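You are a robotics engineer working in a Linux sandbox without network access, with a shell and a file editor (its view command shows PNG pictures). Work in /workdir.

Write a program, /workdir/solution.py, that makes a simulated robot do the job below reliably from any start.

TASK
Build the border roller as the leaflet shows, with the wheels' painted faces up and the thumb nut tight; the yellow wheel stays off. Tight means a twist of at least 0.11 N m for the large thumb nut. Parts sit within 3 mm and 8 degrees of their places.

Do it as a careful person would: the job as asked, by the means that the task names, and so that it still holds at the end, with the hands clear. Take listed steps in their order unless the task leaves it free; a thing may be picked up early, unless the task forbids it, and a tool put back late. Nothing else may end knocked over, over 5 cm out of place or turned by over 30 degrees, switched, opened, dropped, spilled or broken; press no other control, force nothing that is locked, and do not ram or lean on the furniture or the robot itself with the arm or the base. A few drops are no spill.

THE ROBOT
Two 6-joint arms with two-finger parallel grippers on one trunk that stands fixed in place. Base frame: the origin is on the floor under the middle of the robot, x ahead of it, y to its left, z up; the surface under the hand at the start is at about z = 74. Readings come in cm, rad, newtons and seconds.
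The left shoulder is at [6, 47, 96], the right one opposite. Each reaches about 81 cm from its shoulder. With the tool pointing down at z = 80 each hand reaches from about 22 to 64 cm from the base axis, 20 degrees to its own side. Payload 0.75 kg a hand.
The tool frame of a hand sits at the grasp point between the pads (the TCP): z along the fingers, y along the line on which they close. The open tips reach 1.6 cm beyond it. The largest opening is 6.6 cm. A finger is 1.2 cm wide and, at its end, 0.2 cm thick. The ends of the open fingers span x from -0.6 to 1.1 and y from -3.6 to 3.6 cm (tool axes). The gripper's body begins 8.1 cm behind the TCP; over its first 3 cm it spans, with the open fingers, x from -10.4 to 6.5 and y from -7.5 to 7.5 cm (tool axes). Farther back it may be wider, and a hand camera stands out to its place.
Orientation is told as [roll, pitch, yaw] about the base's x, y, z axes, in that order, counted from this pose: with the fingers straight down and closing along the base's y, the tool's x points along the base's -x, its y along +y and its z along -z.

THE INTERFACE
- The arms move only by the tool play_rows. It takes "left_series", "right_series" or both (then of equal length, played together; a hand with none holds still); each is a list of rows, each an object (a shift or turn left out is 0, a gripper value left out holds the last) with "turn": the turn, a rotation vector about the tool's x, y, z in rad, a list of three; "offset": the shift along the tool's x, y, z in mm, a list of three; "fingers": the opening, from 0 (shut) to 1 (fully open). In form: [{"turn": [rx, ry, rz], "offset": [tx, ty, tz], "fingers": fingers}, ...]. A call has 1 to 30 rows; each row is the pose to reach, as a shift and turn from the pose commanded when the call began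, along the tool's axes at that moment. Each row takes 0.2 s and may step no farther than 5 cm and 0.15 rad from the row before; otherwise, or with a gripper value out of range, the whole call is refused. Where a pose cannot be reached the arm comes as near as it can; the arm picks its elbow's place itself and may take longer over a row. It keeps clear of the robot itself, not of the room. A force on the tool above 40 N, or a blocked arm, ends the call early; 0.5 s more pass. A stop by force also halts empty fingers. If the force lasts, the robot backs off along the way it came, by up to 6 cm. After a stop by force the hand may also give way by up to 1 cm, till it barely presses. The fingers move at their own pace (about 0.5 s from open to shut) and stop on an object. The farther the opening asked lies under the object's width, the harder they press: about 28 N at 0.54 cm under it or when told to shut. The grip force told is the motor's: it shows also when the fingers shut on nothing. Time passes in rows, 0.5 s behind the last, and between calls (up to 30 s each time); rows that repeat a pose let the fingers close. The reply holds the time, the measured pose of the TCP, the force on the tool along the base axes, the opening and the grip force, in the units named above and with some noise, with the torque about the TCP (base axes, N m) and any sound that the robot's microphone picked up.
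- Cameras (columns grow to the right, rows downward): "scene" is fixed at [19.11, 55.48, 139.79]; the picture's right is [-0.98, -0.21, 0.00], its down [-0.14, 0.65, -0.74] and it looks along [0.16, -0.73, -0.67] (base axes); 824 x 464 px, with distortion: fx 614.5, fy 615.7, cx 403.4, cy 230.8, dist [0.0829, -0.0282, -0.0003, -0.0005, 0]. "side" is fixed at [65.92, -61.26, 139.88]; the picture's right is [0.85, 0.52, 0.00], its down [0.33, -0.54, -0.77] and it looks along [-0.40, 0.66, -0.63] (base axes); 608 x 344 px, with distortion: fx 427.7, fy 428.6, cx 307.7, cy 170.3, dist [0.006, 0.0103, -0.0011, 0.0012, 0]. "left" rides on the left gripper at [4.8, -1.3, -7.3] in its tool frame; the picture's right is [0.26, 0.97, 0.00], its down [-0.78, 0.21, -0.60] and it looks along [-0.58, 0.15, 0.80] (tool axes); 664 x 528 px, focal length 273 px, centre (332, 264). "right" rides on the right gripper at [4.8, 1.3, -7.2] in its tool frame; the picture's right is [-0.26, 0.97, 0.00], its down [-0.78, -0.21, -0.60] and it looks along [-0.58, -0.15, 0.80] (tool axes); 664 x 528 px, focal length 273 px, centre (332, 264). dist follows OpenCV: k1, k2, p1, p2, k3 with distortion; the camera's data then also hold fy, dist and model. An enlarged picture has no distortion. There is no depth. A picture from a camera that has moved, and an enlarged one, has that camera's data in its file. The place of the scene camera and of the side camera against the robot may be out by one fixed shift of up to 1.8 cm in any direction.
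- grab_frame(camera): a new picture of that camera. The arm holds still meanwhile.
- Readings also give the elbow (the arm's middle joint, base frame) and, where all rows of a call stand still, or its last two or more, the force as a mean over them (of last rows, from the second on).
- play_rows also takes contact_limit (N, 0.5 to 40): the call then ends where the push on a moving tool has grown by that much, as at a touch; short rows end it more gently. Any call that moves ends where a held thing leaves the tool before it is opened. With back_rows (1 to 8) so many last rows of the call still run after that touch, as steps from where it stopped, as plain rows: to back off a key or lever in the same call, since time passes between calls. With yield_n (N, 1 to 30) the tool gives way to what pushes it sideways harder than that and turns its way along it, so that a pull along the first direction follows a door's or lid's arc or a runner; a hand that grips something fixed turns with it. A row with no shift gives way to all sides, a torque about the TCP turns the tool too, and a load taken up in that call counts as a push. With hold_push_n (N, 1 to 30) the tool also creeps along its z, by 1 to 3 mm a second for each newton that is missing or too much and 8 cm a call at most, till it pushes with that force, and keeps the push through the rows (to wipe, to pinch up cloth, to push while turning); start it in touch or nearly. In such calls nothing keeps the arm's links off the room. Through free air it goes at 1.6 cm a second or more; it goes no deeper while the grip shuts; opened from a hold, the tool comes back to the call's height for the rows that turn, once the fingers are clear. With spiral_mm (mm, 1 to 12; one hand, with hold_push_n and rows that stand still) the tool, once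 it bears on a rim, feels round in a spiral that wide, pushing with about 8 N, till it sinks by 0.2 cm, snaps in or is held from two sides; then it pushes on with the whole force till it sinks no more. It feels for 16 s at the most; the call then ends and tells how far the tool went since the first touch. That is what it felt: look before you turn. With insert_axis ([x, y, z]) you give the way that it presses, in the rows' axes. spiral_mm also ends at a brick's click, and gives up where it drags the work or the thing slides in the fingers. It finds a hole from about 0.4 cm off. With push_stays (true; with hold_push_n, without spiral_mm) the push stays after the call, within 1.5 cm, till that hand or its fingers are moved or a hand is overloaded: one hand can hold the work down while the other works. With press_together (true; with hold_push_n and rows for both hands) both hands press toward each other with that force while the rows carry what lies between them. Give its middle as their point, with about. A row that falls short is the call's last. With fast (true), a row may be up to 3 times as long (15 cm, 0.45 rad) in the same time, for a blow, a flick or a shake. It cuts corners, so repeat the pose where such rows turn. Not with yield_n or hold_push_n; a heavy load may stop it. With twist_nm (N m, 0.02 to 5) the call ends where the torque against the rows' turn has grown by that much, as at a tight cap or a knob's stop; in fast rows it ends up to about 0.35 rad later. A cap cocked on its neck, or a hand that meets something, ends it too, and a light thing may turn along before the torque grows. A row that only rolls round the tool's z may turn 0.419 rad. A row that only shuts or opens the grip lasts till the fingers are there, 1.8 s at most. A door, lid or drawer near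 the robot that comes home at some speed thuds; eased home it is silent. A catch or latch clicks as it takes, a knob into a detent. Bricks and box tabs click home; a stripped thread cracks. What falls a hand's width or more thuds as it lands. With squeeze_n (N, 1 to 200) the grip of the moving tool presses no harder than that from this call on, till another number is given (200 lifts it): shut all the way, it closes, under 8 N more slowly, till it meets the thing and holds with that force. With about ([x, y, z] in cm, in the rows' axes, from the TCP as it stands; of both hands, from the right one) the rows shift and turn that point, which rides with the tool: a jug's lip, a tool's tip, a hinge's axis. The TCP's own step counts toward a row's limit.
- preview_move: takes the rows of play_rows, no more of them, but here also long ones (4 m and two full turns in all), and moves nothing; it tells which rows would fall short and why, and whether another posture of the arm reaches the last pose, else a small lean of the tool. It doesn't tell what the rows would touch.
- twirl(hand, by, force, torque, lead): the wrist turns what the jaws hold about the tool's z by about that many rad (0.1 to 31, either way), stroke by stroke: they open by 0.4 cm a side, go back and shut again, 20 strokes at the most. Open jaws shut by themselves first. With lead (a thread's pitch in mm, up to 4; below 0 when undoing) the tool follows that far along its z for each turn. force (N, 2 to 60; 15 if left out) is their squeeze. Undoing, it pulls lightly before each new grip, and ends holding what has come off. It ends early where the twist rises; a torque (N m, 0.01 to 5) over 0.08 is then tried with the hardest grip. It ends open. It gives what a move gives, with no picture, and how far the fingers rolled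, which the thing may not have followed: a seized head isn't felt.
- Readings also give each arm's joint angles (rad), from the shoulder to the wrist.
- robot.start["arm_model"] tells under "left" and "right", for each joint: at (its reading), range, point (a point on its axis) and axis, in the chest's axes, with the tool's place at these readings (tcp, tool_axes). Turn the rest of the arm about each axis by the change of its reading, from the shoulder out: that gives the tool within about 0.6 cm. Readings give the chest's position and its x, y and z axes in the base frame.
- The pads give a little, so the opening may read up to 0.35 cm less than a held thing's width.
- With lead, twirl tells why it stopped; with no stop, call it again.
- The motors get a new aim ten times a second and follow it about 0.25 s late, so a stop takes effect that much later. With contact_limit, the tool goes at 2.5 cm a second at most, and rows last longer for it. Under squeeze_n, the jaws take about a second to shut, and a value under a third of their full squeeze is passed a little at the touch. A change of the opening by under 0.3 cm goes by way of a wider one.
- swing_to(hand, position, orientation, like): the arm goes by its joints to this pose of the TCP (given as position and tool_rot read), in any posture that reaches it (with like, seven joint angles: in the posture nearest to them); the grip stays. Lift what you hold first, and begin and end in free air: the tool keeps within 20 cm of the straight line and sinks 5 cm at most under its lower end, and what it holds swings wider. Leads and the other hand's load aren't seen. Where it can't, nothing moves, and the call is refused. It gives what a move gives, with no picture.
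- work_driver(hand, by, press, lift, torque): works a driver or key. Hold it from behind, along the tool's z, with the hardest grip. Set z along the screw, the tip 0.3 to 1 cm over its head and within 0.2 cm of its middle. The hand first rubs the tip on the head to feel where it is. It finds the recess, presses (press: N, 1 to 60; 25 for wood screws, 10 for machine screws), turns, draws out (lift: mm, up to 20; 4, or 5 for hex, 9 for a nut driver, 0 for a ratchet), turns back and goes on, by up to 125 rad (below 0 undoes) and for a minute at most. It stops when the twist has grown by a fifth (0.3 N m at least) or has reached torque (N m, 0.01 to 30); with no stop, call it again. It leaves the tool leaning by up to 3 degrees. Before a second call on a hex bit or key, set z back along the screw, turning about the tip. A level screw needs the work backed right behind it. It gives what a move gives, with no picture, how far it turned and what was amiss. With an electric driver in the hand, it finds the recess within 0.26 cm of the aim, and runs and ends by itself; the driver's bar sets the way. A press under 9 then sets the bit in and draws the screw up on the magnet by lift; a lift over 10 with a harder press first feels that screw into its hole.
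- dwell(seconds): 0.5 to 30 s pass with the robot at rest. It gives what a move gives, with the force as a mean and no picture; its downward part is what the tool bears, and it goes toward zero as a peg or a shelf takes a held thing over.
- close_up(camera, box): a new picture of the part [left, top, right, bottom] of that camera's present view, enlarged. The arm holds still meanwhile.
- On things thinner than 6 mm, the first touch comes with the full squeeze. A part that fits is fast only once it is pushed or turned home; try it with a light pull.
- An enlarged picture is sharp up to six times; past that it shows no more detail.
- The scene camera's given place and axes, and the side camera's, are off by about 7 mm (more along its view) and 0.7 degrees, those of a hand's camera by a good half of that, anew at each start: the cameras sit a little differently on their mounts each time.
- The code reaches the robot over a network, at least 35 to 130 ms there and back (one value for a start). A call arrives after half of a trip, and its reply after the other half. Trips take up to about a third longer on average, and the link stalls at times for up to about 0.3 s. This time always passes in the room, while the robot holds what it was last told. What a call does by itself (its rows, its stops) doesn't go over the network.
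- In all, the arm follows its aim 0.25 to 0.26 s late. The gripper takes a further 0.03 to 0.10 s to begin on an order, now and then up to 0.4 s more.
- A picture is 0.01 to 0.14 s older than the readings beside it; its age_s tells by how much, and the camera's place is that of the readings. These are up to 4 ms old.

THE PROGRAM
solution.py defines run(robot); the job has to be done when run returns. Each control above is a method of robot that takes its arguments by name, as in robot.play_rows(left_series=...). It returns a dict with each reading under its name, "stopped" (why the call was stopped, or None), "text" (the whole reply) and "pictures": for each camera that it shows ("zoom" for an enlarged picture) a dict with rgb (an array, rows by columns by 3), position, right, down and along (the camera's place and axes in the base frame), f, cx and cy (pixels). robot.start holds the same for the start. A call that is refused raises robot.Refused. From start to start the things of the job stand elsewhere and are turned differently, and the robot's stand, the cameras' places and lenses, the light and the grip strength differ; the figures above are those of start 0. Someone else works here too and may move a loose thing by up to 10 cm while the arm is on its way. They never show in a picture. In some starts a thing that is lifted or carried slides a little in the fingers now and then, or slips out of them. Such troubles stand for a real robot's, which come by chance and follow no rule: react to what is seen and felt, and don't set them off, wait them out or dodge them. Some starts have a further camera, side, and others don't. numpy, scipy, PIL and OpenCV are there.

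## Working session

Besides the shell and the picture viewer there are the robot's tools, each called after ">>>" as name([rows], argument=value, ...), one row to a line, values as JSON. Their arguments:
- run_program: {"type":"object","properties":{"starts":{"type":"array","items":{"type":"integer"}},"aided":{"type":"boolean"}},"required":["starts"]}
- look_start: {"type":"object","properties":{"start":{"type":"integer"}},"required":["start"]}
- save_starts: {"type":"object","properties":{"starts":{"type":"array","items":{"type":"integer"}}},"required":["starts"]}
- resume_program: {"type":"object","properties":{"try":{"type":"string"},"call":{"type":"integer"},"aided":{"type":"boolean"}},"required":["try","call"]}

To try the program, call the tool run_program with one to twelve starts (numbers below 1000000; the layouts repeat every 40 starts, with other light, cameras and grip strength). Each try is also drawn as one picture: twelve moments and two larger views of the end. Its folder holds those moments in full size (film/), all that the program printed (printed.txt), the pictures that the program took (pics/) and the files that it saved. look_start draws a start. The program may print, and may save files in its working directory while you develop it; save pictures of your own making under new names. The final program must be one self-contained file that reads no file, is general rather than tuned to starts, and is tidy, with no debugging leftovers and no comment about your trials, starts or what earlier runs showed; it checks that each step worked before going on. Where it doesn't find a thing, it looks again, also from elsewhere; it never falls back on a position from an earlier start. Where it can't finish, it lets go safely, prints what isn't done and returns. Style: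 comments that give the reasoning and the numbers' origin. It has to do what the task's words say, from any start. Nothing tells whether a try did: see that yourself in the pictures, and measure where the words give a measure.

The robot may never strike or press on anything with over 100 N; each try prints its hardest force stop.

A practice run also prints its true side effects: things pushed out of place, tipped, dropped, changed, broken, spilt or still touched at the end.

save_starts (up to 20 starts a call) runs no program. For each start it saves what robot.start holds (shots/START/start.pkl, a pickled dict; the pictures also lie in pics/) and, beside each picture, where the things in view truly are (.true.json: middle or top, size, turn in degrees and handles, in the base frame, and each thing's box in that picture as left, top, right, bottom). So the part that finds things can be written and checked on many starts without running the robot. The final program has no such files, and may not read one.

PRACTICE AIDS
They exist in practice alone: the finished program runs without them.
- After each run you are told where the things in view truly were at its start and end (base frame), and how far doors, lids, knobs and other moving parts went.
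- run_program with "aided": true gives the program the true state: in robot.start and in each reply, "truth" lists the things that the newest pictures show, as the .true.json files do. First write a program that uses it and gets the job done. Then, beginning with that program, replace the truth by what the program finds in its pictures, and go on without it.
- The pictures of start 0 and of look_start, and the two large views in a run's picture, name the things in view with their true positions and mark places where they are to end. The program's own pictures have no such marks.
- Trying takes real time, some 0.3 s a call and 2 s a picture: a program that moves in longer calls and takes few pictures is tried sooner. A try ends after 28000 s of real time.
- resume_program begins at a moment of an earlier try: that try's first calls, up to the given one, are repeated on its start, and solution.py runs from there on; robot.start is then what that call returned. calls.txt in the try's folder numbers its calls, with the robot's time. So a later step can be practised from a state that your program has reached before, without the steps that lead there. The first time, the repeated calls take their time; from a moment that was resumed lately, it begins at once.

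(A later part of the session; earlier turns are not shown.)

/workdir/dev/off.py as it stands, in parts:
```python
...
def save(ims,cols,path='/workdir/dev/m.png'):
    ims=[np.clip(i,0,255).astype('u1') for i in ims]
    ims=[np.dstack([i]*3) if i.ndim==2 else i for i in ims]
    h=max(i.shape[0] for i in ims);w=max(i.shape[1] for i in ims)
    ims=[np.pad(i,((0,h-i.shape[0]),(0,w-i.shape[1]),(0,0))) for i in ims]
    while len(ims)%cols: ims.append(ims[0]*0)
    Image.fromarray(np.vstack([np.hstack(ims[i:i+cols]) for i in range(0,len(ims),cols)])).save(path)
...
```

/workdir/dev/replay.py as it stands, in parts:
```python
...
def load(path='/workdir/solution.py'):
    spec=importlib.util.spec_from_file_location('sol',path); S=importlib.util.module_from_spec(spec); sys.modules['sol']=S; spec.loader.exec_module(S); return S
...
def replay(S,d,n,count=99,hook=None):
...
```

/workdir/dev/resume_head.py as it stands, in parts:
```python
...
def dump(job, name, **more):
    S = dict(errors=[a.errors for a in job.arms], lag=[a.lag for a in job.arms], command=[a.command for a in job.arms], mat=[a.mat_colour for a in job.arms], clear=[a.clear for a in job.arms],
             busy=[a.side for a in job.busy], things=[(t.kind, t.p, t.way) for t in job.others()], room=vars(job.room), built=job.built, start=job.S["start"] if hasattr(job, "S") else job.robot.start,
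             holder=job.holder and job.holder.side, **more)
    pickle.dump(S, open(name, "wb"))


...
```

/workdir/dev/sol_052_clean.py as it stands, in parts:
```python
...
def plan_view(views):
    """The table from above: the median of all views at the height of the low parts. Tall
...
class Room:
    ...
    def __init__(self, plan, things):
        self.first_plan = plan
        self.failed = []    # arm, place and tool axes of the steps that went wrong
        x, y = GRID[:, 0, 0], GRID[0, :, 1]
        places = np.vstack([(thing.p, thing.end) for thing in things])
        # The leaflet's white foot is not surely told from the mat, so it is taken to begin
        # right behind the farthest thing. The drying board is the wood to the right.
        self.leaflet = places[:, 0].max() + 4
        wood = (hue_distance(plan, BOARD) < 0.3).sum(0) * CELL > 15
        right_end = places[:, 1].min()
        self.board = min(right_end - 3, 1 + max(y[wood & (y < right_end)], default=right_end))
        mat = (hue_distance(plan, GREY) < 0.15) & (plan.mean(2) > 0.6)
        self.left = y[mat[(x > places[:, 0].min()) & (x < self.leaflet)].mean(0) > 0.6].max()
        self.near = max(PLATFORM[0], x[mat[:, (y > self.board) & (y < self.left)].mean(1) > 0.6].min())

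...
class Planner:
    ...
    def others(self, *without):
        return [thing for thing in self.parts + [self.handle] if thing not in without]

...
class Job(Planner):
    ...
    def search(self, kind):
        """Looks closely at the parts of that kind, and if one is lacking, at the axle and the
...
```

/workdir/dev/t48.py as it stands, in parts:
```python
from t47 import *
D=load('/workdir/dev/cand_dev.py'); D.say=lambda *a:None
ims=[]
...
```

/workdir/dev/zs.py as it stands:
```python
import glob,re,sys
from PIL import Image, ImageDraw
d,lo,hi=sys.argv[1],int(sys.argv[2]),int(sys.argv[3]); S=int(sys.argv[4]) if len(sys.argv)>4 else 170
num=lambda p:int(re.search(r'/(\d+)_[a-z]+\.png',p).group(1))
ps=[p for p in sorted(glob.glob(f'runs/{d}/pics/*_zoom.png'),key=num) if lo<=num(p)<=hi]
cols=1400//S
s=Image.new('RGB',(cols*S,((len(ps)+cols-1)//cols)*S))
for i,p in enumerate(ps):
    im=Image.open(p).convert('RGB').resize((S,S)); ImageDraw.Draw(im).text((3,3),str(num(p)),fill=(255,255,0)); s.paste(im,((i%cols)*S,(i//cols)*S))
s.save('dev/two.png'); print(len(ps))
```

>>> run_program(starts=[360,400,361,362,364,365,366,368,375,379,381,390])

```text
start 360: the program ran to its end; ended at 493 s after 330 calls; force stops 0; side effects: none; picture: runs/052_start360/film.png
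truly, at the start (base frame, cm): roller handle middle [30.0, -5.8, 79.1], turned -156.0 degrees; black spacer middle [45.2, -4.9, 74.4], turned -81.0 degrees; blue wave wheel middle [46.7, 6.9, 74.8], turned -94.0 degrees; black spacer middle [39.8, -27.9, 74.4], turned 20.0 degrees; green tree wheel middle [30.0, -19.4, 74.8], turned 174.0 degrees; black spacer middle [27.6, -25.6, 74.4], turned 26.0 degrees; red hill wheel middle [35.7, 10.4, 74.8], turned -150.0 degrees; large thumb nut middle [20.5, 6.7, 74.7], turned 47.0 degrees; red globe segment middle [30.6, -35.3, 79.9], turned -90.0 degrees; blue globe segment middle [22.4, -35.3, 79.9], turned -90.0 degrees; green globe segment middle [38.8, -35.3, 79.9], turned -90.0 degrees; yellow road wheel middle [45.7, -12.0, 74.8], turned -129.0 degrees; leaflet middle [66.4, -2.6, 87.3], turned -91.0 degrees; purple globe segment middle [47.0, -35.3, 79.9], turned -90.0 degrees; drying board middle [34.7, -35.0, 74.9], turned -90.0 degrees; model hut middle [38.8, 42.8, 75.3], turned 180.0 degrees
truly, at the end (base frame, cm): roller handle middle [31.9, -9.3, 79.1], turned -36.0 degrees; black spacer middle [25.5, -4.5, 78.6], turned -6.0 degrees; blue wave wheel middle [25.5, -4.6, 77.4], turned 114.0 degrees; green tree wheel middle [25.5, -4.5, 79.8], turned -171.0 degrees; black spacer middle [25.5, -4.6, 76.2], turned -36.0 degrees; red hill wheel middle [25.4, -4.5, 82.2], turned -91.0 degrees; large thumb nut middle [18.6, -2.7, 74.7], turned 56.0 degrees; blue globe segment middle [22.4, -35.3, 79.9], turned -90.0 degrees; red globe segment middle [30.6, -35.3, 79.9], turned -90.0 degrees; green globe segment middle [38.8, -35.3, 79.9], turned -90.0 degrees; drying board middle [34.7, -35.0, 74.9],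 turned -90.0 degrees; globe pillar middle [38.2, -45.5, 84.0], turned 180.0 degrees; purple globe segment middle [47.0, -35.3, 79.9], turned -90.0 degrees; south cap middle [24.7, -48.0, 79.3], turned -90.0 degrees; model hut middle [38.8, 42.8, 75.3], turned 180.0 degrees; lighthouse tower middle [40.8, 48.4, 76.2], turned -175.0 degrees
Looking again: the nut part is not where or as it was.
Giving up: the nut part cannot be brought to the axle.
Not done: putting on the nut part, tightening the nut.

start 400: the program ran to its end; ended at 623 s after 435 calls; force stops 0; side effects: none; picture: runs/052_start400/film.png
truly, at the start (base frame, cm): roller handle middle [30.0, -5.8, 79.1], turned -156.0 degrees; black spacer middle [45.2, -4.9, 74.4], turned -81.0 degrees; blue wave wheel middle [46.7, 6.9, 74.8], turned -94.0 degrees; black spacer middle [39.8, -27.9, 74.4], turned 20.0 degrees; green tree wheel middle [30.0, -19.4, 74.8], turned 174.0 degrees; black spacer middle [27.6, -25.6, 74.4], turned 26.0 degrees; red hill wheel middle [35.7, 10.4, 74.8], turned -150.0 degrees; large thumb nut middle [20.5, 6.7, 74.7], turned 47.0 degrees; yellow road wheel middle [45.7, -12.0, 74.8], turned -129.0 degrees; red globe segment middle [30.6, -35.3, 79.9], turned -90.0 degrees; blue globe segment middle [22.4, -35.3, 79.9], turned -90.0 degrees; green globe segment middle [38.8, -35.3, 79.9], turned -90.0 degrees; leaflet middle [66.4, -2.6, 87.3], turned -91.0 degrees; purple globe segment middle [47.0, -35.3, 79.9], turned -90.0 degrees; drying board middle [34.7, -35.0, 74.9], turned -90.0 degrees; model hut middle [38.8, 42.8, 75.3], turned 180.0 degrees
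truly, at the end (base frame, cm): roller handle middle [31.9, -8.8, 79.1], turned -39.0 degrees; black spacer middle [25.7, -3.8, 78.6], turned -8.0 degrees; blue wave wheel middle [25.7, -3.8, 77.4], turned 113.0 degrees; black spacer middle [25.7, -3.8, 81.0], turned -6.0 degrees; green tree wheel middle [25.7, -3.8, 79.8], turned 172.0 degrees; black spacer middle [25.7, -3.8, 76.2], turned -52.0 degrees; red hill wheel middle [25.7, -3.8, 82.2], turned -93.0 degrees; large thumb nut middle [25.7, -3.8, 83.8], turned -147.0 degrees; blue globe segment middle [22.4, -35.3, 79.9], turned -90.0 degrees; red globe segment middle [30.6, -35.3, 79.9], turned -90.0 degrees; green globe segment middle [38.8, -35.3, 79.9], turned -90.0 degrees; drying board middle [34.7, -35.0, 74.9], turned -90.0 degrees; globe pillar middle [38.2, -45.5, 84.0], turned 180.0 degrees; purple globe segment middle [47.0, -35.3, 79.9], turned -90.0 degrees; south cap middle [24.7, -48.0, 79.3], turned -90.0 degrees; model hut middle [38.8, 42.8, 75.3], turned 180.0 degrees
The roller is built and its nut is tight.

start 361: the program ran to its end; ended at 902 s after 563 calls; force stops 0; side effects: none; picture: runs/052_start361/film.png
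truly, at the start (base frame, cm): roller handle middle [29.1, -2.5, 79.1], turned -168.0 degrees; black spacer middle [36.4, 22.5, 74.4], turned -176.0 degrees; blue wave wheel middle [26.6, 11.6, 74.8], turned -114.0 degrees; black spacer middle [41.6, 22.5, 74.4], turned -121.0 degrees; green tree wheel middle [43.0, -19.4, 74.8], turned 126.0 degrees; black spacer middle [45.1, 0.9, 74.4], turned 92.0 degrees; red hill wheel middle [43.3, 12.2, 74.8], turned -27.0 degrees; large thumb nut middle [19.6, -10.5, 74.7], turned -16.0 degrees; red globe segment middle [30.6, -30.3, 79.9], turned -90.0 degrees; green globe segment middle [38.8, -30.3, 79.9], turned -90.0 degrees; yellow road wheel middle [45.7, -7.0, 74.8], turned -129.0 degrees; blue globe segment middle [22.4, -30.3, 79.9], turned -90.0 degrees; purple globe segment middle [47.0, -30.3, 79.9], turned -90.0 degrees; drying board middle [34.7, -30.0, 74.9], turned -90.0 degrees; globe pillar middle [38.2, -40.5, 84.0], turned 180.0 degrees; leaflet middle [67.7, -1.3, 87.3], turned -82.0 degrees
truly, at the end (base frame, cm): roller handle middle [30.1, -6.2, 79.1], turned -83.0 degrees; black spacer middle [29.1, 1.8, 78.6], turned -152.0 degrees; blue wave wheel middle [29.1, 1.7, 77.4], turned 129.0 degrees; black spacer middle [29.1, 1.7, 76.2], turned -141.0 degrees; green tree wheel middle [29.1, 1.8, 79.8], turned 23.0 degrees; black spacer middle [29.1, 1.8, 81.0], turned 113.0 degrees; red hill wheel middle [29.1, 1.7, 82.2], turned -24.0 degrees; large thumb nut middle [29.2, 1.8, 83.8], turned 145.0 degrees; red globe segment middle [30.6, -30.3, 79.9], turned -90.0 degrees; blue globe segment middle [22.4, -30.3, 79.9], turned -90.0 degrees; green globe segment middle [38.8, -30.3, 79.9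], turned -90.0 degrees; globe pillar middle [38.2, -40.5, 84.0], turned 180.0 degrees; drying board middle [34.7, -30.0, 74.9], turned -90.0 degrees; south cap middle [24.7, -43.0, 79.3], turned -90.0 degrees; purple globe segment middle [47.0, -30.3, 79.9], turned -90.0 degrees; weighted globe foot middle [34.7, -55.0, 75.7], turned -90.0 degrees
Looking again: the left arm did not arrive (stopped in row 1 (left hand): the held thing left the tool; the commanded pose is now the measured one).
Looking again: the part does not sit well in the fingers.
Looking again: the fingers slipped off the nut.
The roller is built and its nut is tight.

start 362: the program ran to its end; ended at 1087 s after 648 calls; force stops 0; side effects: none; picture: runs/052_start362/film.png
truly, at the start (base frame, cm): roller handle middle [28.5, 0.5, 79.1], turned 133.0 degrees; black spacer middle [33.5, 14.6, 74.4], turned 141.0 degrees; blue wave wheel middle [45.4, 8.2, 74.8], turned -165.0 degrees; black spacer middle [26.7, 22.1, 74.4], turned 37.0 degrees; green tree wheel middle [40.1, -15.4, 74.8], turned -72.0 degrees; black spacer middle [44.7, -9.0, 74.4], turned -21.0 degrees; red hill wheel middle [43.4, 16.8, 74.8], turned -177.0 degrees; large thumb nut middle [32.1, 23.7, 74.7], turned 57.0 degrees; red globe segment middle [30.6, -25.3, 79.9], turned -90.0 degrees; green globe segment middle [38.8, -25.3, 79.9], turned -90.0 degrees; blue globe segment middle [22.4, -25.3, 79.9], turned -90.0 degrees; yellow road wheel middle [45.7, -2.0, 74.8], turned -129.0 degrees; purple globe segment middle [47.0, -25.3, 79.9], turned -90.0 degrees; drying board middle [34.7, -25.0, 74.9], turned -90.0 degrees; globe pillar middle [38.2, -35.5, 84.0], turned -180.0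 degrees; leaflet middle [63.5, 2.7, 87.3], turned -90.0 degrees
truly, at the end (base frame, cm): roller handle middle [32.2, 5.5, 79.1], turned 45.0 degrees; black spacer middle [26.6, -0.1, 76.2], turned -173.0 degrees; blue wave wheel middle [26.6, -0.1, 77.4], turned 104.0 degrees; black spacer middle [26.6, -0.1, 78.6], turned 37.0 degrees; green tree wheel middle [26.6, -0.1, 79.8], turned -133.0 degrees; black spacer middle [26.6, -0.1, 81.0], turned -82.0 degrees; red hill wheel middle [26.6, -0.1, 82.2], turned -165.0 degrees; large thumb nut middle [26.6, -0.1, 83.8], turned 172.0 degrees; red globe segment middle [30.6, -25.3, 79.9], turned -90.0 degrees; blue globe segment middle [22.4, -25.3, 79.9], turned -90.0 degrees; green globe segment middle [38.8, -25.3, 79.9], turned -90.0 degrees; globe pillar middle [38.2, -35.5, 84.0], turned -180.0 degrees; south cap middle [24.7, -38.0, 79.3], turned -90.0 degrees; drying board middle [34.7, -25.0, 74.9], turned -90.0 degrees; purple globe segment middle [47.0, -25.3, 79.9], turned -90.0 degrees; weighted globe foot middle [34.7, -50.0, 75.7], turned -90.0 degrees
Looking again: the spacer part is not where or as it was.
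Looking again: the left arm did not arrive (stopped in row 7 (left hand): the held thing left the tool; the commanded pose is now the measured one).
Looking again: the part does not sit well in the fingers.
The roller is built and its nut is tight.

start 364: the program ran to its end; ended at 649 s after 436 calls; force stops 0; side effects: none; picture: runs/052_start364/film.png
truly, at the start (base frame, cm): roller handle middle [40.5, -11.7, 79.1], turned -167.0 degrees; black spacer middle [33.1, 15.0, 74.4], turned -75.0 degrees; blue wave wheel middle [46.2, 11.5, 74.8], turned -49.0 degrees; black spacer middle [35.7, 4.6, 74.4], turned 93.0 degrees; green tree wheel middle [35.7, -27.4, 74.8], turned 41.0 degrees; black spacer middle [49.3, -21.2, 74.4], turned -173.0 degrees; red hill wheel middle [39.4, -0.7, 74.8], turned 0.0 degrees; large thumb nut middle [34.6, -19.2, 74.7], turned 150.0 degrees; blue globe segment middle [32.4, -40.3, 79.9], turned -90.0 degrees; red globe segment middle [40.6, -40.3, 79.9], turned -90.0 degrees; green globe segment middle [48.8, -40.3, 79.9], turned -90.0 degrees; drying board middle [44.7, -40.0, 74.9], turned -90.0 degrees; yellow road wheel middle [55.7, -17.0, 74.8], turned -129.0 degrees; purple globe segment middle [57.0, -40.3, 79.9], turned -90.0 degrees; globe pillar middle [48.2, -50.5, 84.0], turned -180.0 degrees; south cap middle [34.7, -53.0, 79.3], turned -90.0 degrees
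truly, at the end (base frame, cm): roller handle middle [29.3, -8.0, 79.1], turned -93.0 degrees; black spacer middle [29.7, -0.1, 78.6], turned -33.0 degrees; blue wave wheel middle [29.7, -0.1, 77.4], turned -5.0 degrees; black spacer middle [29.7, -0.1, 81.0], turned -135.0 degrees; green tree wheel middle [29.7, -0.1, 79.8], turned 44.0 degrees; black spacer middle [29.7, -0.1, 76.2], turned 157.0 degrees; red hill wheel middle [29.7, -0.1, 82.2], turned 37.0 degrees; large thumb nut middle [29.7, -0.1, 83.8], turned 112.0 degrees; blue globe segment middle [32.4, -40.3, 79.9], turned -90.0 degrees; red globe segment middle [40.6, -40.3, 79.9], turned -90.0 degrees; green globe segment middle [48.8, -40.3, 79.9], turned -90.0 degrees; drying board middle [44.7, -40.0, 74.9], turned -90.0 degrees; south cap middle [34.7, -53.0, 79.3], turned -90.0 degrees; model hut middle [48.8, 37.8, 75.3], turned 180.0 degrees; long sand layer middle [44.0, 47.4, 74.5], turned -90.0 degrees; lighthouse tower middle [50.8, 43.4, 76.2], turned -175.0 degrees
The roller is built and its nut is tight.

start 365: the program ran to its end; ended at 659 s after 438 calls; force stops 0; side effects: none; picture: runs/052_start365/film.png
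truly, at the start (base frame, cm): roller handle middle [45.4, 28.1, 79.1], turned 78.0 degrees; black spacer middle [32.6, -2.9, 74.4], turned -81.0 degrees; blue wave wheel middle [36.6, 23.9, 74.8], turned 73.0 degrees; black spacer middle [44.4, 13.8, 74.4], turned -39.0 degrees; green tree wheel middle [32.7, -15.0, 74.8], turned 56.0 degrees; black spacer middle [19.9, -3.7, 74.4], turned 137.0 degrees; red hill wheel middle [29.9, 12.7, 74.8], turned 133.0 degrees; large thumb nut middle [29.0, 3.3, 74.7], turned -81.0 degrees; yellow road wheel middle [45.7, -2.0, 74.8], turned -129.0 degrees; green globe segment middle [38.8, -25.3, 79.9], turned -90.0 degrees; red globe segment middle [30.6, -25.3, 79.9], turned -90.0 degrees; purple globe segment middle [47.0, -25.3, 79.9], turned -90.0 degrees; blue globe segment middle [22.4, -25.3, 79.9], turned -90.0 degrees; drying board middle [34.7, -25.0, 74.9], turned -90.0 degrees; leaflet middle [65.1, 4.5, 87.3], turned -91.0 degrees; model hut middle [38.8, 52.8, 75.3], turned 180.0 degrees
truly, at the end (base frame, cm): roller handle middle [35.9, 8.8, 79.1], turned 80.0 degrees; black spacer middle [34.5, 1.0, 81.0], turned -156.0 degrees; blue wave wheel middle [34.5, 1.0, 77.4], turned 134.0 degrees; black spacer middle [34.5, 1.0, 76.2], turned 23.0 degrees; green tree wheel middle [34.5, 1.0, 79.8], turned -105.0 degrees; black spacer middle [34.5, 1.0, 78.6], turned -22.0 degrees; red hill wheel middle [34.5, 1.0, 82.2], turned 42.0 degrees; large thumb nut middle [34.5, 1.0, 83.8], turned -53.0 degrees; red globe segment middle [30.6, -25.3, 79.9], turned -90.0 degrees; blue globe segment middle [22.4, -25.3, 79.9], turned -90.0 degrees; green globe segment middle [38.8, -25.3, 79.9], turned -90.0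 degrees; globe pillar middle [38.2, -35.5, 84.0], turned -180.0 degrees; south cap middle [24.7, -38.0, 79.3], turned -90.0 degrees; drying board middle [34.7, -25.0, 74.9], turned -90.0 degrees; purple globe segment middle [47.0, -25.3, 79.9], turned -90.0 degrees; weighted globe foot middle [34.7, -50.0, 75.7], turned -90.0 degrees
The roller is built and its nut is tight.

start 366: the program ran to its end; ended at 500 s after 374 calls; force stops 0; side effects: none; picture: runs/052_start366/film.png
truly, at the start (base frame, cm): roller handle middle [31.2, 10.0, 79.1], turned 79.0 degrees; black spacer middle [30.3, -3.7, 74.4], turned -138.0 degrees; blue wave wheel middle [48.1, -2.6, 74.8], turned 62.0 degrees; black spacer middle [35.0, -8.7, 74.4], turned 63.0 degrees; green tree wheel middle [45.0, -18.3, 74.8], turned -161.0 degrees; black spacer middle [37.8, -13.4, 74.4], turned 154.0 degrees; red hill wheel middle [42.5, 9.5, 74.8], turned 72.0 degrees; large thumb nut middle [32.8, -19.7, 74.7], turned -86.0 degrees; blue globe segment middle [32.4, -35.3, 79.9], turned -90.0 degrees; red globe segment middle [40.6, -35.3, 79.9], turned -90.0 degrees; yellow road wheel middle [55.7, -12.0, 74.8], turned -129.0 degrees; green globe segment middle [48.8, -35.3, 79.9], turned -90.0 degrees; drying board middle [44.7, -35.0, 74.9], turned -90.0 degrees; model hut middle [48.8, 42.8, 75.3], turned 180.0 degrees; purple globe segment middle [57.0, -35.3, 79.9], turned -90.0 degrees; lighthouse tower middle [50.8, 48.4, 76.2], turned -175.0 degrees
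truly, at the end (base frame, cm): roller handle middle [31.5, 10.3, 79.1], turned 77.0 degrees; black spacer middle [29.7, 2.5, 81.0], turned 131.0 degrees; blue wave wheel middle [29.7, 2.5, 77.4], turned -2.0 degrees; black spacer middle [29.7, 2.5, 78.6], turned 104.0 degrees; green tree wheel middle [29.7, 2.5, 79.8], turned 148.0 degrees; black spacer middle [29.7, 2.5, 76.2], turned 92.0 degrees; red hill wheel middle [29.7, 2.5, 82.2], turned 71.0 degrees; large thumb nut middle [29.7, 2.5, 83.8], turned -148.0 degrees; blue globe segment middle [32.4, -35.3, 79.9], turned -90.0 degrees; red globe segment middle [40.6, -35.3, 79.9], turned -90.0 degrees; green globe segment middle [48.8, -35.3, 79.9], turned -90.0 degrees; south cap middle [34.7, -48.0, 79.3], turned -90.0 degrees; drying board middle [44.7, -35.0, 74.9], turned -90.0 degrees; globe pillar middle [48.2, -45.5, 84.0], turned 180.0 degrees; model hut middle [48.8, 42.8, 75.3], turned 180.0 degrees; purple globe segment middle [57.0, -35.3, 79.9], turned -90.0 degrees
The roller is built and its nut is tight.

start 368: the program ran to its end; ended at 644 s after 435 calls; force stops 0; side effects: none; picture: runs/052_start368/film.png
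truly, at the start (base frame, cm): roller handle middle [24.6, -13.2, 79.1], turned -97.0 degrees; black spacer middle [42.2, 11.4, 74.4], turned -137.0 degrees; blue wave wheel middle [52.0, 13.2, 74.8], turned -97.0 degrees; black spacer middle [33.2, -1.6, 74.4], turned 91.0 degrees; green tree wheel middle [38.7, -11.2, 74.8], turned -134.0 degrees; black spacer middle [50.2, -19.4, 74.4], turned -152.0 degrees; red hill wheel middle [32.2, 11.6, 74.8], turned 17.0 degrees; large thumb nut middle [38.7, 2.1, 74.7], turned -104.0 degrees; red globe segment middle [35.6, -30.3, 79.9], turned -90.0 degrees; green globe segment middle [43.8, -30.3, 79.9], turned -90.0 degrees; blue globe segment middle [27.4, -30.3, 79.9], turned -90.0 degrees; purple globe segment middle [52.0, -30.3, 79.9], turned -90.0 degrees; drying board middle [39.7, -30.0, 74.9], turned -90.0 degrees; globe pillar middle [43.2, -40.5, 84.0], turned -180.0 degrees; yellow road wheel middle [50.7, -7.0, 74.8], turned -129.0 degrees; south cap middle [29.7, -43.0, 79.3], turned -90.0 degrees
truly, at the end (base frame, cm): roller handle middle [26.8, -4.7, 79.1], turned -70.0 degrees; black spacer middle [24.1, 2.8, 76.2], turned -125.0 degrees; blue wave wheel middle [24.1, 2.8, 77.4], turned 124.0 degrees; black spacer middle [24.1, 2.8, 81.0], turned 109.0 degrees; green tree wheel middle [24.1, 2.8, 79.8], turned -161.0 degrees; black spacer middle [24.1, 2.8, 78.6], turned 128.0 degrees; red hill wheel middle [24.1, 2.7, 82.2], turned -58.0 degrees; large thumb nut middle [24.1, 2.8, 83.8], turned -64.0 degrees; blue globe segment middle [27.4, -30.3, 79.9], turned -90.0 degrees; red globe segment middle [35.6, -30.3, 79.9], turned -90.0 degrees; green globe segment middle [43.8, -30.3,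 79.9], turned -90.0 degrees; south cap middle [29.7, -43.0, 79.3], turned -90.0 degrees; drying board middle [39.7, -30.0, 74.9], turned -90.0 degrees; globe pillar middle [43.2, -40.5, 84.0], turned -180.0 degrees; purple globe segment middle [52.0, -30.3, 79.9], turned -90.0 degrees; weighted globe foot middle [39.7, -55.0, 75.7], turned -90.0 degrees
The roller is built and its nut is tight.

start 375: the program ran to its end; ended at 616 s after 428 calls; force stops 0; side effects: none; picture: runs/052_start375/film.png
truly, at the start (base frame, cm): roller handle middle [38.0, -1.0, 79.1], turned -75.0 degrees; black spacer middle [48.4, 5.3, 74.4], turned -31.0 degrees; blue wave wheel middle [59.9, 19.5, 74.8], turned -89.0 degrees; black spacer middle [45.9, 10.6, 74.4], turned -44.0 degrees; green tree wheel middle [49.1, -5.5, 74.8], turned -135.0 degrees; black spacer middle [52.1, 17.5, 74.4], turned -1.0 degrees; red hill wheel middle [56.8, 8.6, 74.8], turned 174.0 degrees; large thumb nut middle [35.0, -16.3, 74.7], turned -129.0 degrees; blue globe segment middle [37.4, -30.3, 79.9], turned -90.0 degrees; red globe segment middle [45.6, -30.3, 79.9], turned -90.0 degrees; green globe segment middle [53.8, -30.3, 79.9], turned -90.0 degrees; drying board middle [49.7, -30.0, 74.9], turned -90.0 degrees; yellow road wheel middle [60.7, -7.0, 74.8], turned -129.0 degrees; south cap middle [39.7, -43.0, 79.3], turned -90.0 degrees; purple globe segment middle [62.0, -30.3, 79.9], turned -90.0 degrees; globe pillar middle [53.2, -40.5, 84.0], turned 180.0 degrees
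truly, at the end (base frame, cm): roller handle middle [39.7, -5.6, 79.1], turned -47.0 degrees; black spacer middle [34.2, 0.1, 81.0], turned 29.0 degrees; blue wave wheel middle [34.2, 0.2, 77.4], turned -41.0 degrees; black spacer middle [34.2, 0.2, 76.2], turned 29.0 degrees; green tree wheel middle [34.2, 0.1, 79.8], turned 163.0 degrees; black spacer middle [34.2, 0.2, 78.6], turned 23.0 degrees; red hill wheel middle [34.2, 0.1, 82.2], turned -142.0 degrees; large thumb nut middle [34.2, 0.2, 83.8], turned -160.0 degrees; blue globe segment middle [37.4, -30.3, 79.9], turned -90.0 degrees; red globe segment middle [45.6, -30.3, 79.9], turned -90.0 degrees; south cap middle [39.7, -43.0, 79.3], turned -90.0 degrees; green globe segment middle [53.8, -30.3, 79.9], turned -90.0 degrees; drying board middle [49.7, -30.0, 74.9], turned -90.0 degrees; globe pillar middle [53.2, -40.5, 84.0], turned 180.0 degrees; purple globe segment middle [62.0, -30.3, 79.9], turned -90.0 degrees
The roller is built and its nut is tight.

start 379: the program ran to its end; ended at 593 s after 420 calls; force stops 0; side effects: none; picture: runs/052_start379/film.png
truly, at the start (base frame, cm): roller handle middle [32.4, -3.2, 79.1], turned -160.0 degrees; black spacer middle [32.2, -12.5, 74.4], turned 8.0 degrees; blue wave wheel middle [54.3, 7.0, 74.8], turned -87.0 degrees; black spacer middle [31.0, 9.1, 74.4], turned 136.0 degrees; green tree wheel middle [40.4, -15.3, 74.8], turned 5.0 degrees; black spacer middle [45.7, 4.9, 74.4], turned -97.0 degrees; red hill wheel middle [25.4, 19.4, 74.8], turned 67.0 degrees; large thumb nut middle [36.4, 10.7, 74.7], turned 115.0 degrees; red globe segment middle [35.6, -30.3, 79.9], turned -90.0 degrees; blue globe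 segment middle [27.4, -30.3, 79.9], turned -90.0 degrees; green globe segment middle [43.8, -30.3, 79.9], turned -90.0 degrees; yellow road wheel middle [50.7, -7.0, 74.8], turned -129.0 degrees; drying board middle [39.7, -30.0, 74.9], turned -90.0 degrees; purple globe segment middle [52.0, -30.3, 79.9], turned -90.0 degrees; globe pillar middle [43.2, -40.5, 84.0], turned 180.0 degrees; south cap middle [29.7, -43.0, 79.3], turned -90.0 degrees
truly, at the end (base frame, cm): roller handle middle [26.3, -8.0, 79.1], turned -88.0 degrees; black spacer middle [26.0, 0.0, 76.2], turned -23.0 degrees; blue wave wheel middle [26.0, -0.1, 77.4], turned -164.0 degrees; black spacer middle [26.0, 0.0, 78.6], turned 44.0 degrees; green tree wheel middle [26.0, 0.0, 79.8], turned -12.0 degrees; black spacer middle [26.0, -0.1, 81.0], turned -84.0 degrees; red hill wheel middle [26.0, -0.1, 82.2], turned 38.0 degrees; large thumb nut middle [26.1, 0.0, 83.8], turned 145.0 degrees; blue globe segment middle [27.4, -30.3, 79.9], turned -90.0 degrees; red globe segment middle [35.6, -30.3, 79.9], turned -90.0 degrees; green globe segment middle [43.8, -30.3, 79.9], turned -90.0 degrees; south cap middle [29.7, -43.0, 79.3], turned -90.0 degrees; globe pillar middle [43.2, -40.5, 84.0], turned 180.0 degrees; drying board middle [39.7, -30.0, 74.9], turned -90.0 degrees; purple globe segment middle [52.0, -30.3, 79.9], turned -90.0 degrees; model hut middle [43.8, 47.8, 75.3], turned 180.0 degrees
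The roller is built and its nut is tight.

start 381: the program ran to its end; ended at 430 s after 233 calls; force stops 0; side effects: none; picture: runs/052_start381/film.png
truly, at the start (base frame, cm): roller handle middle [38.0, 2.3, 79.1], turned -170.0 degrees; black spacer middle [50.7, -16.9, 74.4], turned -17.0 degrees; blue wave wheel middle [53.9, 24.6, 74.8], turned 102.0 degrees; black spacer middle [41.6, -5.2, 74.4], turned -47.0 degrees; green tree wheel middle [57.7, 7.5, 74.8], turned 172.0 degrees; black spacer middle [40.7, -9.3, 74.4], turned 89.0 degrees; red hill wheel middle [32.8, 13.4, 74.8], turned -6.0 degrees; large thumb nut middle [40.4, 19.0, 74.7], turned -129.0 degrees; blue globe segment middle [32.4, -25.3, 79.9], turned -90.0 degrees; red globe segment middle [40.6, -25.3, 79.9], turned -90.0 degrees; green globe segment middle [48.8, -25.3, 79.9], turned -90.0 degrees; drying board middle [44.7, -25.0, 74.9], turned -90.0 degrees; yellow road wheel middle [55.7, -2.0, 74.8], turned -129.0 degrees; purple globe segment middle [57.0, -25.3, 79.9], turned -90.0 degrees; model hut middle [48.8, 52.8, 75.3], turned 180.0 degrees; globe pillar middle [48.2, -35.5, 84.0], turned 180.0 degrees
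truly, at the end (base frame, cm): roller handle middle [34.6, 5.3, 79.1], turned 42.0 degrees; black spacer middle [50.7, -16.9, 74.4], turned -17.0 degrees; blue wave wheel middle [65.0, 4.1, 74.8], turned 61.0 degrees; black spacer middle [41.6, -5.2, 74.4], turned -47.0 degrees; green tree wheel middle [57.8, 7.5, 74.8], turned 172.0 degrees; black spacer middle [28.7, 0.0, 76.2], turned 44.0 degrees; red hill wheel middle [32.8, 13.4, 74.8], turned -6.0 degrees; large thumb nut middle [40.4, 19.0, 74.7], turned -129.0 degrees; blue globe segment middle [32.4, -25.3, 79.9], turned -90.0 degrees; red globe segment middle [40.6, -25.3, 79.9], turned -90.0 degrees; south cap middle [34.7, -38.0, 79.3], turned -90.0 degrees; green globe segment middle [48.8, -25.3, 79.9], turned -90.0 degrees; globe pillar middle [48.2, -35.5, 84.0], turned 180.0 degrees; drying board middle [44.7, -25.0, 74.9], turned -90.0 degrees; weighted globe foot middle [44.7, -50.0, 75.7], turned -90.0 degrees; purple globe segment middle [57.0, -25.3, 79.9], turned -90.0 degrees
Looking again: the left arm did not arrive (stopped in row 12 (left hand): the held thing left the tool; the commanded pose is now the measured one).
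Giving up: the blue part cannot be brought to the axle.
Not done: putting on the blue part, putting on the spacer part, putting on the green part, putting on the spacer part, putting on the red part, putting on the nut part, tightening the nut.

start 390: the program ran to its end; ended at 823 s after 518 calls; force stops 0; side effects: none; picture: runs/052_start390/film.png
truly, at the start (base frame, cm): roller handle middle [40.9, 5.8, 79.1], turned 167.0 degrees; black spacer middle [42.3, -1.5, 74.4], turned 141.0 degrees; blue wave wheel middle [47.2, 16.7, 74.8], turned -43.0 degrees; black spacer middle [34.5, -1.7, 74.4], turned -2.0 degrees; green tree wheel middle [34.8, -15.2, 74.8], turned -129.0 degrees; black spacer middle [23.7, -23.1, 74.4], turned 83.0 degrees; red hill wheel middle [25.3, 13.4, 74.8], turned -68.0 degrees; large thumb nut middle [26.8, 3.7, 74.7], turned -33.0 degrees; red globe segment middle [35.6, -30.3, 79.9], turned -90.0 degrees; blue globe segment middle [27.4, -30.3, 79.9], turned -90.0 degrees; green globe segment middle [43.8, -30.3, 79.9], turned -90.0 degrees; yellow road wheel middle [50.7, -7.0, 74.8], turned -129.0 degrees; drying board middle [39.7, -30.0, 74.9], turned -90.0 degrees; purple globe segment middle [52.0, -30.3, 79.9], turned -90.0 degrees; globe pillar middle [43.2, -40.5, 84.0], turned 180.0 degrees; model hut middle [43.8, 47.8, 75.3], turned 180.0 degrees
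truly, at the end (base frame, cm): roller handle middle [26.2, -8.9, 79.1], turned -78.0 degrees; black spacer middle [24.5, -1.1, 76.2], turned -78.0 degrees; blue wave wheel middle [24.5, -1.1, 77.4], turned 162.0 degrees; black spacer middle [24.4, -1.1, 78.6], turned 41.0 degrees; green tree wheel middle [24.5, -1.1, 79.8], turned -157.0 degrees; black spacer middle [24.5, -1.1, 81.0], turned 36.0 degrees; red hill wheel middle [24.5, -1.1, 82.2], turned -85.0 degrees; large thumb nut middle [24.5, -1.1, 83.8], turned -156.0 degrees; blue globe segment middle [27.4, -30.3, 79.9], turned -90.0 degrees; red globe segment middle [35.6, -30.3, 79.9], turned -90.0 degrees; green globe segment middle [43.8, -30.3, 79.9], turned -90.0 degrees; south cap middle [29.7, -43.0, 79.3], turned -90.0 degrees; drying board middle [39.7, -30.0, 74.9], turned -90.0 degrees; globe pillar middle [43.2, -40.5, 84.0], turned 180.0 degrees; purple globe segment middle [52.0, -30.3, 79.9], turned -90.0 degrees; model hut middle [43.8, 47.8, 75.3], turned 180.0 degrees
Looking again: the left arm did not arrive (stopped in row 1 (left hand): the held thing left the tool; the commanded pose is now the measured one).
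Looking again: the nut part is not where or as it was.
The roller is built and its nut is tight.
```

```bash
cd /workdir; md5sum solution.py; python3 dev/zs.py 052_start360 250 2000 200; tail -75 runs/052_start360/calls.txt | awk '{printf "%s:%s:%s ", $1,$2,substr($4,1,2)}'
```

```text
ba0bffbf61063a29c99e6d5b65fc2d81  solution.py
18
256:359.5:pl 257:360.5:pl 258:361.5:pl 259:363.0:pl 260:365.1:pl 261:365.2:cl 262:368.8:pl 263:369.8:pl 264:369.8:cl 265:371.1:pl 266:371.2:cl 267:372.9:pl 268:373.8:pl 269:374.8:pl 270:375.9:pl 271:377.1:pl 272:377.2:cl 273:378.8:pl 274:380.0:pl 275:380.9:pl 276:382.1:pl 277:383.7:pl 278:384.8:pl 279:385.8:pl 280:385.9:cl 281:394.3:pl 282:396.5:pl 283:396.5:cl 284:397.9:pl 285:399.4:pl 286:399.5:cl 287:401.0:pl 288:402.7:pl 289:403.5:sw 290:409.1:pl 291:410.5:pl 292:410.5:gr 293:412.3:pl 294:412.4:gr 295:416.6:pl 296:416.6:gr 297:422.2:pl 298:423.6:pl 299:423.6:gr 300:426.2:pl 301:426.3:gr 302:429.3:pl 303:429.4:gr 304:433.0:pl 305:433.0:gr 306:435.2:pl 307:435.3:gr 308:438.9:pl 309:441.6:pl 310:441.7:gr 311:443.6:pl 312:443.7:gr 313:447.9:pl 314:447.9:gr 315:453.6:pl 316:454.9:pl 317:455.0:gr 318:457.6:pl 319:457.6:gr 320:460.6:pl 321:460.7:gr 322:464.3:pl 323:464.4:gr 324:466.6:pl 325:466.6:gr 326:485.2:pl 327:485.3:cl 328:488.6:pl 329:489.4:sw 330:492.6:pl 
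```

View /workdir/runs/052_start360/film.png

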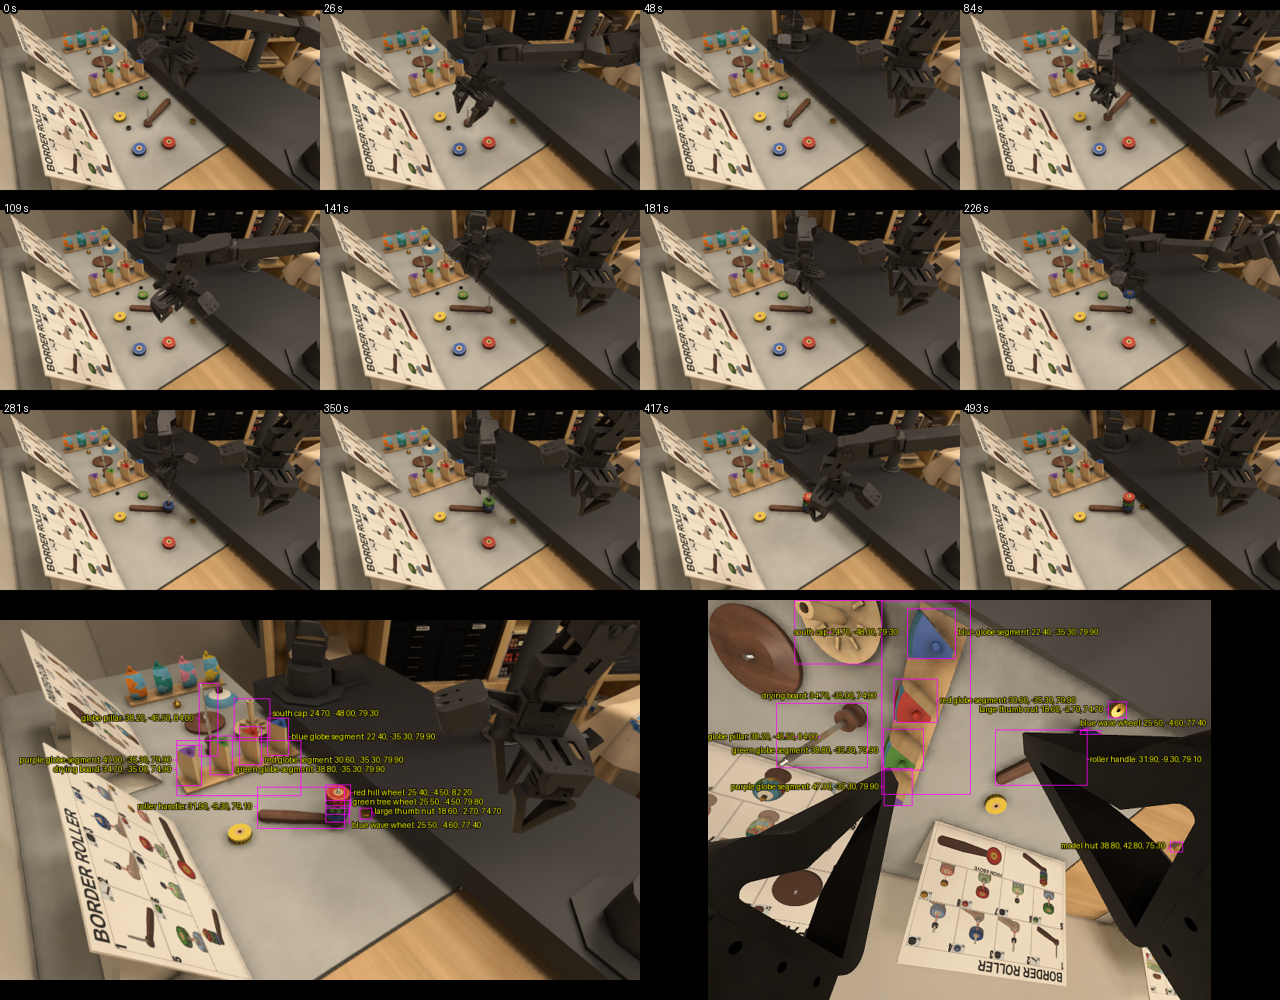

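View /workdir/runs/052_start381/film.png

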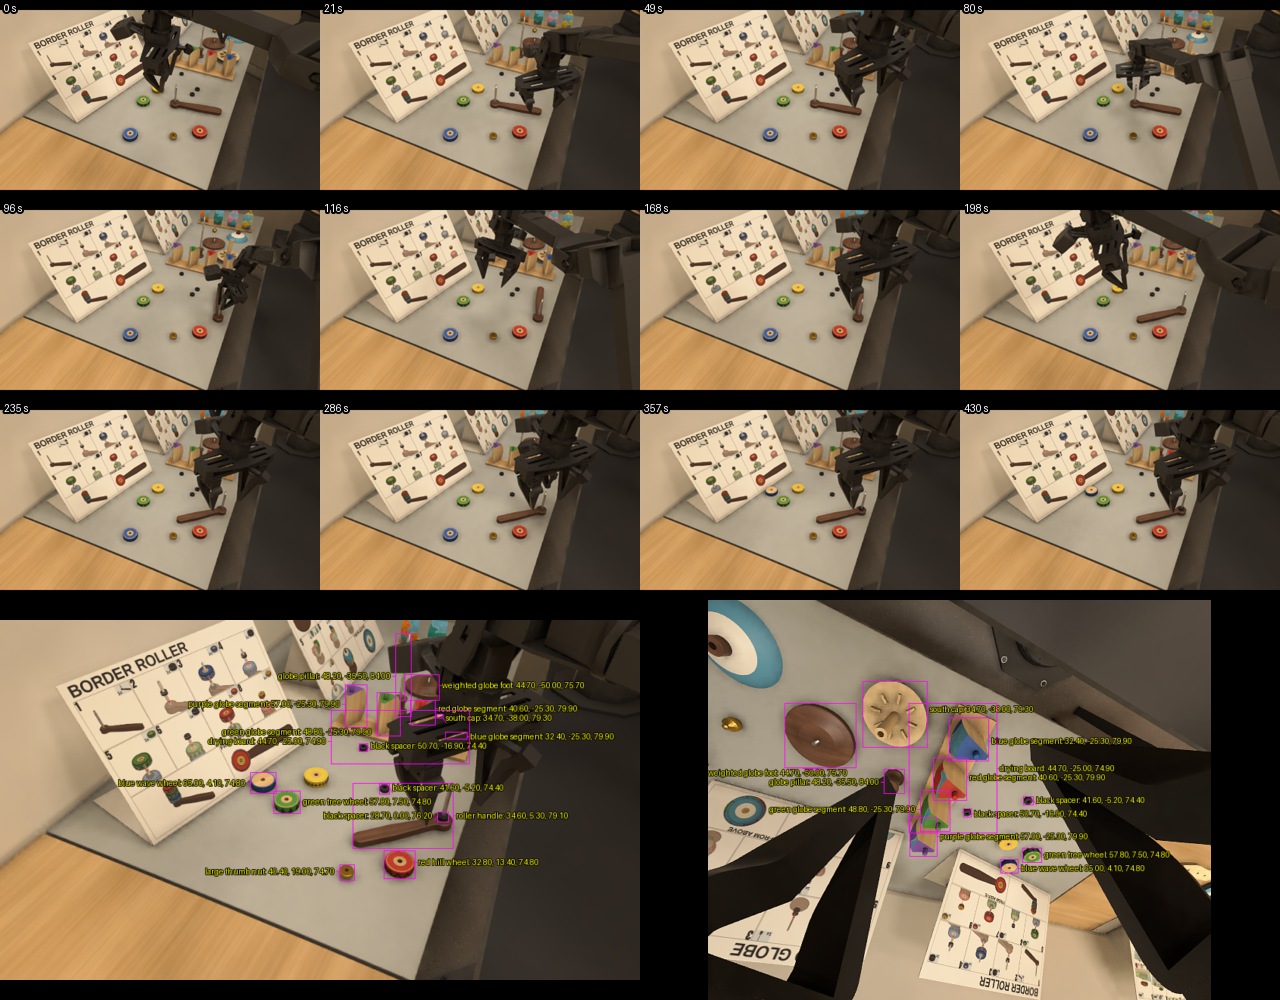

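>>> save_starts(starts=[360,381])

```text
shots/360: start.pkl, pics/000_scene.true.json, pics/000_right.true.json, pics/000_left.true.json, pics/000_side.true.json
shots/381: start.pkl, pics/000_scene.true.json, pics/000_right.true.json, pics/000_left.true.json, pics/000_side.true.json
```

```bash
cd /workdir; cat > dev/mkcache2.py <<'EOF'
import sys,os; sys.path.insert(0,'/workdir/dev')
from replay import *
S=load('/workdir/dev/sol_052_clean.py')
d=sys.argv[1]; builts=list(map(int,sys.argv[2:])); n=int(d.split('start')[1]); out=[]
def hook(job,k): job.built=builts[k]
for job,views in replay(S,d,n,len(builts),hook):
    out.append(dict(things=[(t.kind,t.p.copy(),t.way) for t in job.others()],room={k:v for k,v in vars(job.room).items() if k not in('first_plan','failed')},
        plan=S.plan_view(views).astype('f2'),errors=[a.errors.copy() for a in job.arms],mat=[a.mat_colour for a in job.arms],clear=[a.clear.astype('u1') for a in job.arms],names=[v.name for v in views],q=[v.q for v in views]))
    print([(t.kind,np.round(t.p[:2],1).tolist()) for t in job.others()],np.degrees(job.handle.way).round(),out[-1]['room'],[np.round(l[:2],1).tolist() for l in job.leads])
os.makedirs('/workdir/dev/cache2',exist_ok=True); pickle.dump(out,open(f'/workdir/dev/cache2/{d}.pkl','wb'))
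Image.fromarray(np.clip(out[-1]['plan'].astype('f4')*150,0,255).astype(np.uint8)[::-1,::-1]).resize((840,600)).save(f'/workdir/dev/plan{n}.png')
EOF
export OMP_NUM_THREADS=1 OPENBLAS_NUM_THREADS=1; (python3 dev/mkcache2.py 052_start360 0 0 6 > dev/a.txt 2>&1 &); python3 dev/mkcache2.py 052_start381 0 0 0 1 1; sleep 2; cat dev/a.txt; ls runs/052_start381/pics | grep png | sort -n | tail -42 | tr '\n' ' '; python3 -c "
from PIL import Image; import glob,re
num=lambda p:int(re.search(r'/(\d+)_',p).group(1))
s=Image.new('RGB',(1680,1000))
for i,n in enumerate((360,381)):
    s.paste(Image.open(f'dev/plan{n}.png'),(840*i,0))
    for k,p in enumerate(sorted(glob.glob(f'runs/052_start{n}/pics/*zoom.png'),key=num)[-2:]): s.paste(Image.open(p).convert('RGB').resize((400,400)),(840*i+410*k,600))
s.save('dev/two.png')"
```

```text
[('blue', [55.1, 24.7]), ('green', [59.0, 7.7]), ('red', [34.0, 13.4]), ('yellow', [57.0, -1.8]), ('spacer', [42.1, -9.1]), ('spacer', [52.1, -16.7]), ('spacer', [43.0, -5.0]), ('nut', [41.5, 19.1]), ('handle', [47.0, 3.6])] -171.0 {'leaflet': np.float64(63.00967473440356), 'board': np.float64(-19.9999999999997), 'left': np.float64(31.80000000000105), 'near': np.float64(26.39999999999995)} [[51.8, -16.2], [42.0, -9.0], [43.0, -4.8], [41.4, 18.2], [53.6, 22.6], [36.6, -33.0], [49.6, -34.8], [57.0, 6.0], [12.0, 13.0], [17.2, 20.4], [34.8, 10.8], [12.0, 17.8], [12.0, 41.2]]
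[('blue', [55.0, 24.8]), ('green', [59.0, 7.7]), ('red', [33.9, 13.4]), ('yellow', [57.0, -1.8]), ('spacer', [42.1, -9.1]), ('spacer', [52.0, -16.6]), ('spacer', [42.9, -5.0]), ('nut', [41.5, 19.1]), ('handle', [29.8, 3.8])] -78.0 {'leaflet': np.float64(63.00967473440356), 'board': np.float64(-19.9999999999997), 'left': np.float64(31.80000000000105), 'near': np.float64(26.39999999999995)} [[51.6, -16.4], [42.8, -4.8], [41.8, -9.0], [57.0, 6.0], [12.2, 39.0], [41.4, 18.2], [53.6, 22.6], [37.0, -33.0], [48.8, -34.6], [71.6, -36.0], [12.0, -42.0], [18.8, -42.0], [54.6, -3.0]]
[('blue', [55.0, 24.8]), ('green', [59.0, 7.7]), ('red', [34.0, 13.4]), ('yellow', [57.0, -1.8]), ('spacer', [52.0, -16.6]), ('spacer', [42.1, -9.1]), ('spacer', [42.9, -5.0]), ('nut', [41.5, 19.1]), ('handle', [30.0, 0.0])] 42.0 {'leaflet': np.float64(63.00967473440356), 'board': np.float64(-19.9999999999997), 'left': np.float64(31.80000000000105), 'near': np.float64(26.39999999999995)} [[51.6, -16.4], [42.8, -5.0], [41.8, -9.2], [48.8, -34.2], [54.4, 22.0], [41.4, 18.4], [54.0, -42.0], [57.2, 5.8], [19.2, -37.6], [65.0, -42.0], [38.0, -32.8], [55.0, -3.6], [34.0, 11.2], [25.4, 31.8]]
[('green', [59.0, 7.7]), ('red', [33.9, 13.4]), ('yellow', [57.0, -1.8]), ('spacer', [52.0, -16.6]), ('spacer', [42.9, -5.0]), ('nut', [41.5, 19.1]), ('handle', [30.0, 0.0])] 42.0 {'leaflet': np.float64(63.00967473440356), 'board': np.float64(-19.9999999999997), 'left': np.float64(31.80000000000105), 'near': np.float64(26.39999999999995)} [[65.4, 4.4], [34.4, -27.0], [28.8, -33.4], [28.4, -42.0]]
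[('blue', [47.2, 7.4]), ('green', [30.9, -19.2]), ('red', [36.2, 10.8]), ('yellow', [46.5, -11.6]), ('spacer', [40.8, -27.5]), ('spacer', [28.6, -25.4]), ('spacer', [45.9, -4.5]), ('nut', [21.0, 6.9]), ('handle', [37.8, -2.4])] -156.0 {'leaflet': np.float64(51.216288150110515), 'board': np.float64(-30.599999999999852), 'left': np.float64(22.400000000000915), 'near': np.float64(18.999999999999975)} [[45.8, -4.4], [40.6, -26.8], [28.8, -25.0], [21.2, 7.0], [39.4, 41.8], [25.4, -42.0], [12.2, 41.8], [32.2, -17.0], [60.6, -5.0], [22.4, -9.8], [17.6, 22.2], [22.2, -30.2]]
[('blue', [47.2, 7.3]), ('green', [30.9, -19.2]), ('red', [36.2, 10.7]), ('yellow', [46.5, -11.6]), ('spacer', [28.5, -25.5]), ('spacer', [45.9, -4.5]), ('spacer', [40.7, -27.6]), ('nut', [21.0, 6.9]), ('handle', [26.0, -4.2])] -36.0 {'leaflet': np.float64(51.216288150110515), 'board': np.float64(-30.599999999999852), 'left': np.float64(22.400000000000915), 'near': np.float64(18.999999999999975)} [[45.6, -4.4], [28.8, -25.0], [40.6, -27.2], [21.2, 7.0], [39.0, 41.8], [12.0, -42.0], [26.4, -42.0], [12.0, 24.6], [61.0, -5.2], [50.0, -29.6]]
[('yellow', [46.5, -11.6]), ('nut', [19.2, -2.6]), ('handle', [26.2, -4.4])] -36.0 {'leaflet': np.float64(51.216288150110515), 'board': np.float64(-30.599999999999852), 'left': np.float64(22.400000000000915), 'near': np.float64(18.999999999999975)} [[19.0, -2.6], [50.4, -37.6], [63.0, -3.4], [17.2, 23.8], [46.2, -9.4], [43.4, -37.8], [44.4, -12.0], [26.0, -2.6]]
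138_left.png 142_left.png 144_left.png 146_left.png 148_left.png 151_left.png 154_right.png 156_right.png 159_right.png 162_right.png 164_right.png 167_right.png 169_right.png 171_right.png 174_zoom.png 176_zoom.png 183_zoom.png 186_zoom.png 189_zoom.png 195_zoom.png 204_zoom.png 207_zoom.png 209_zoom.png 217_zoom.png 223_left.png 225_left.png 227_left.png 230_left.png 232_left.png 234_left.png 236_left.png 238_left.png 241_right.png 244_right.png 246_right.png 248_right.png 250_right.png 252_right.png 254_right.png 256_right.png 261_zoom.png 264_zoom.png 
```

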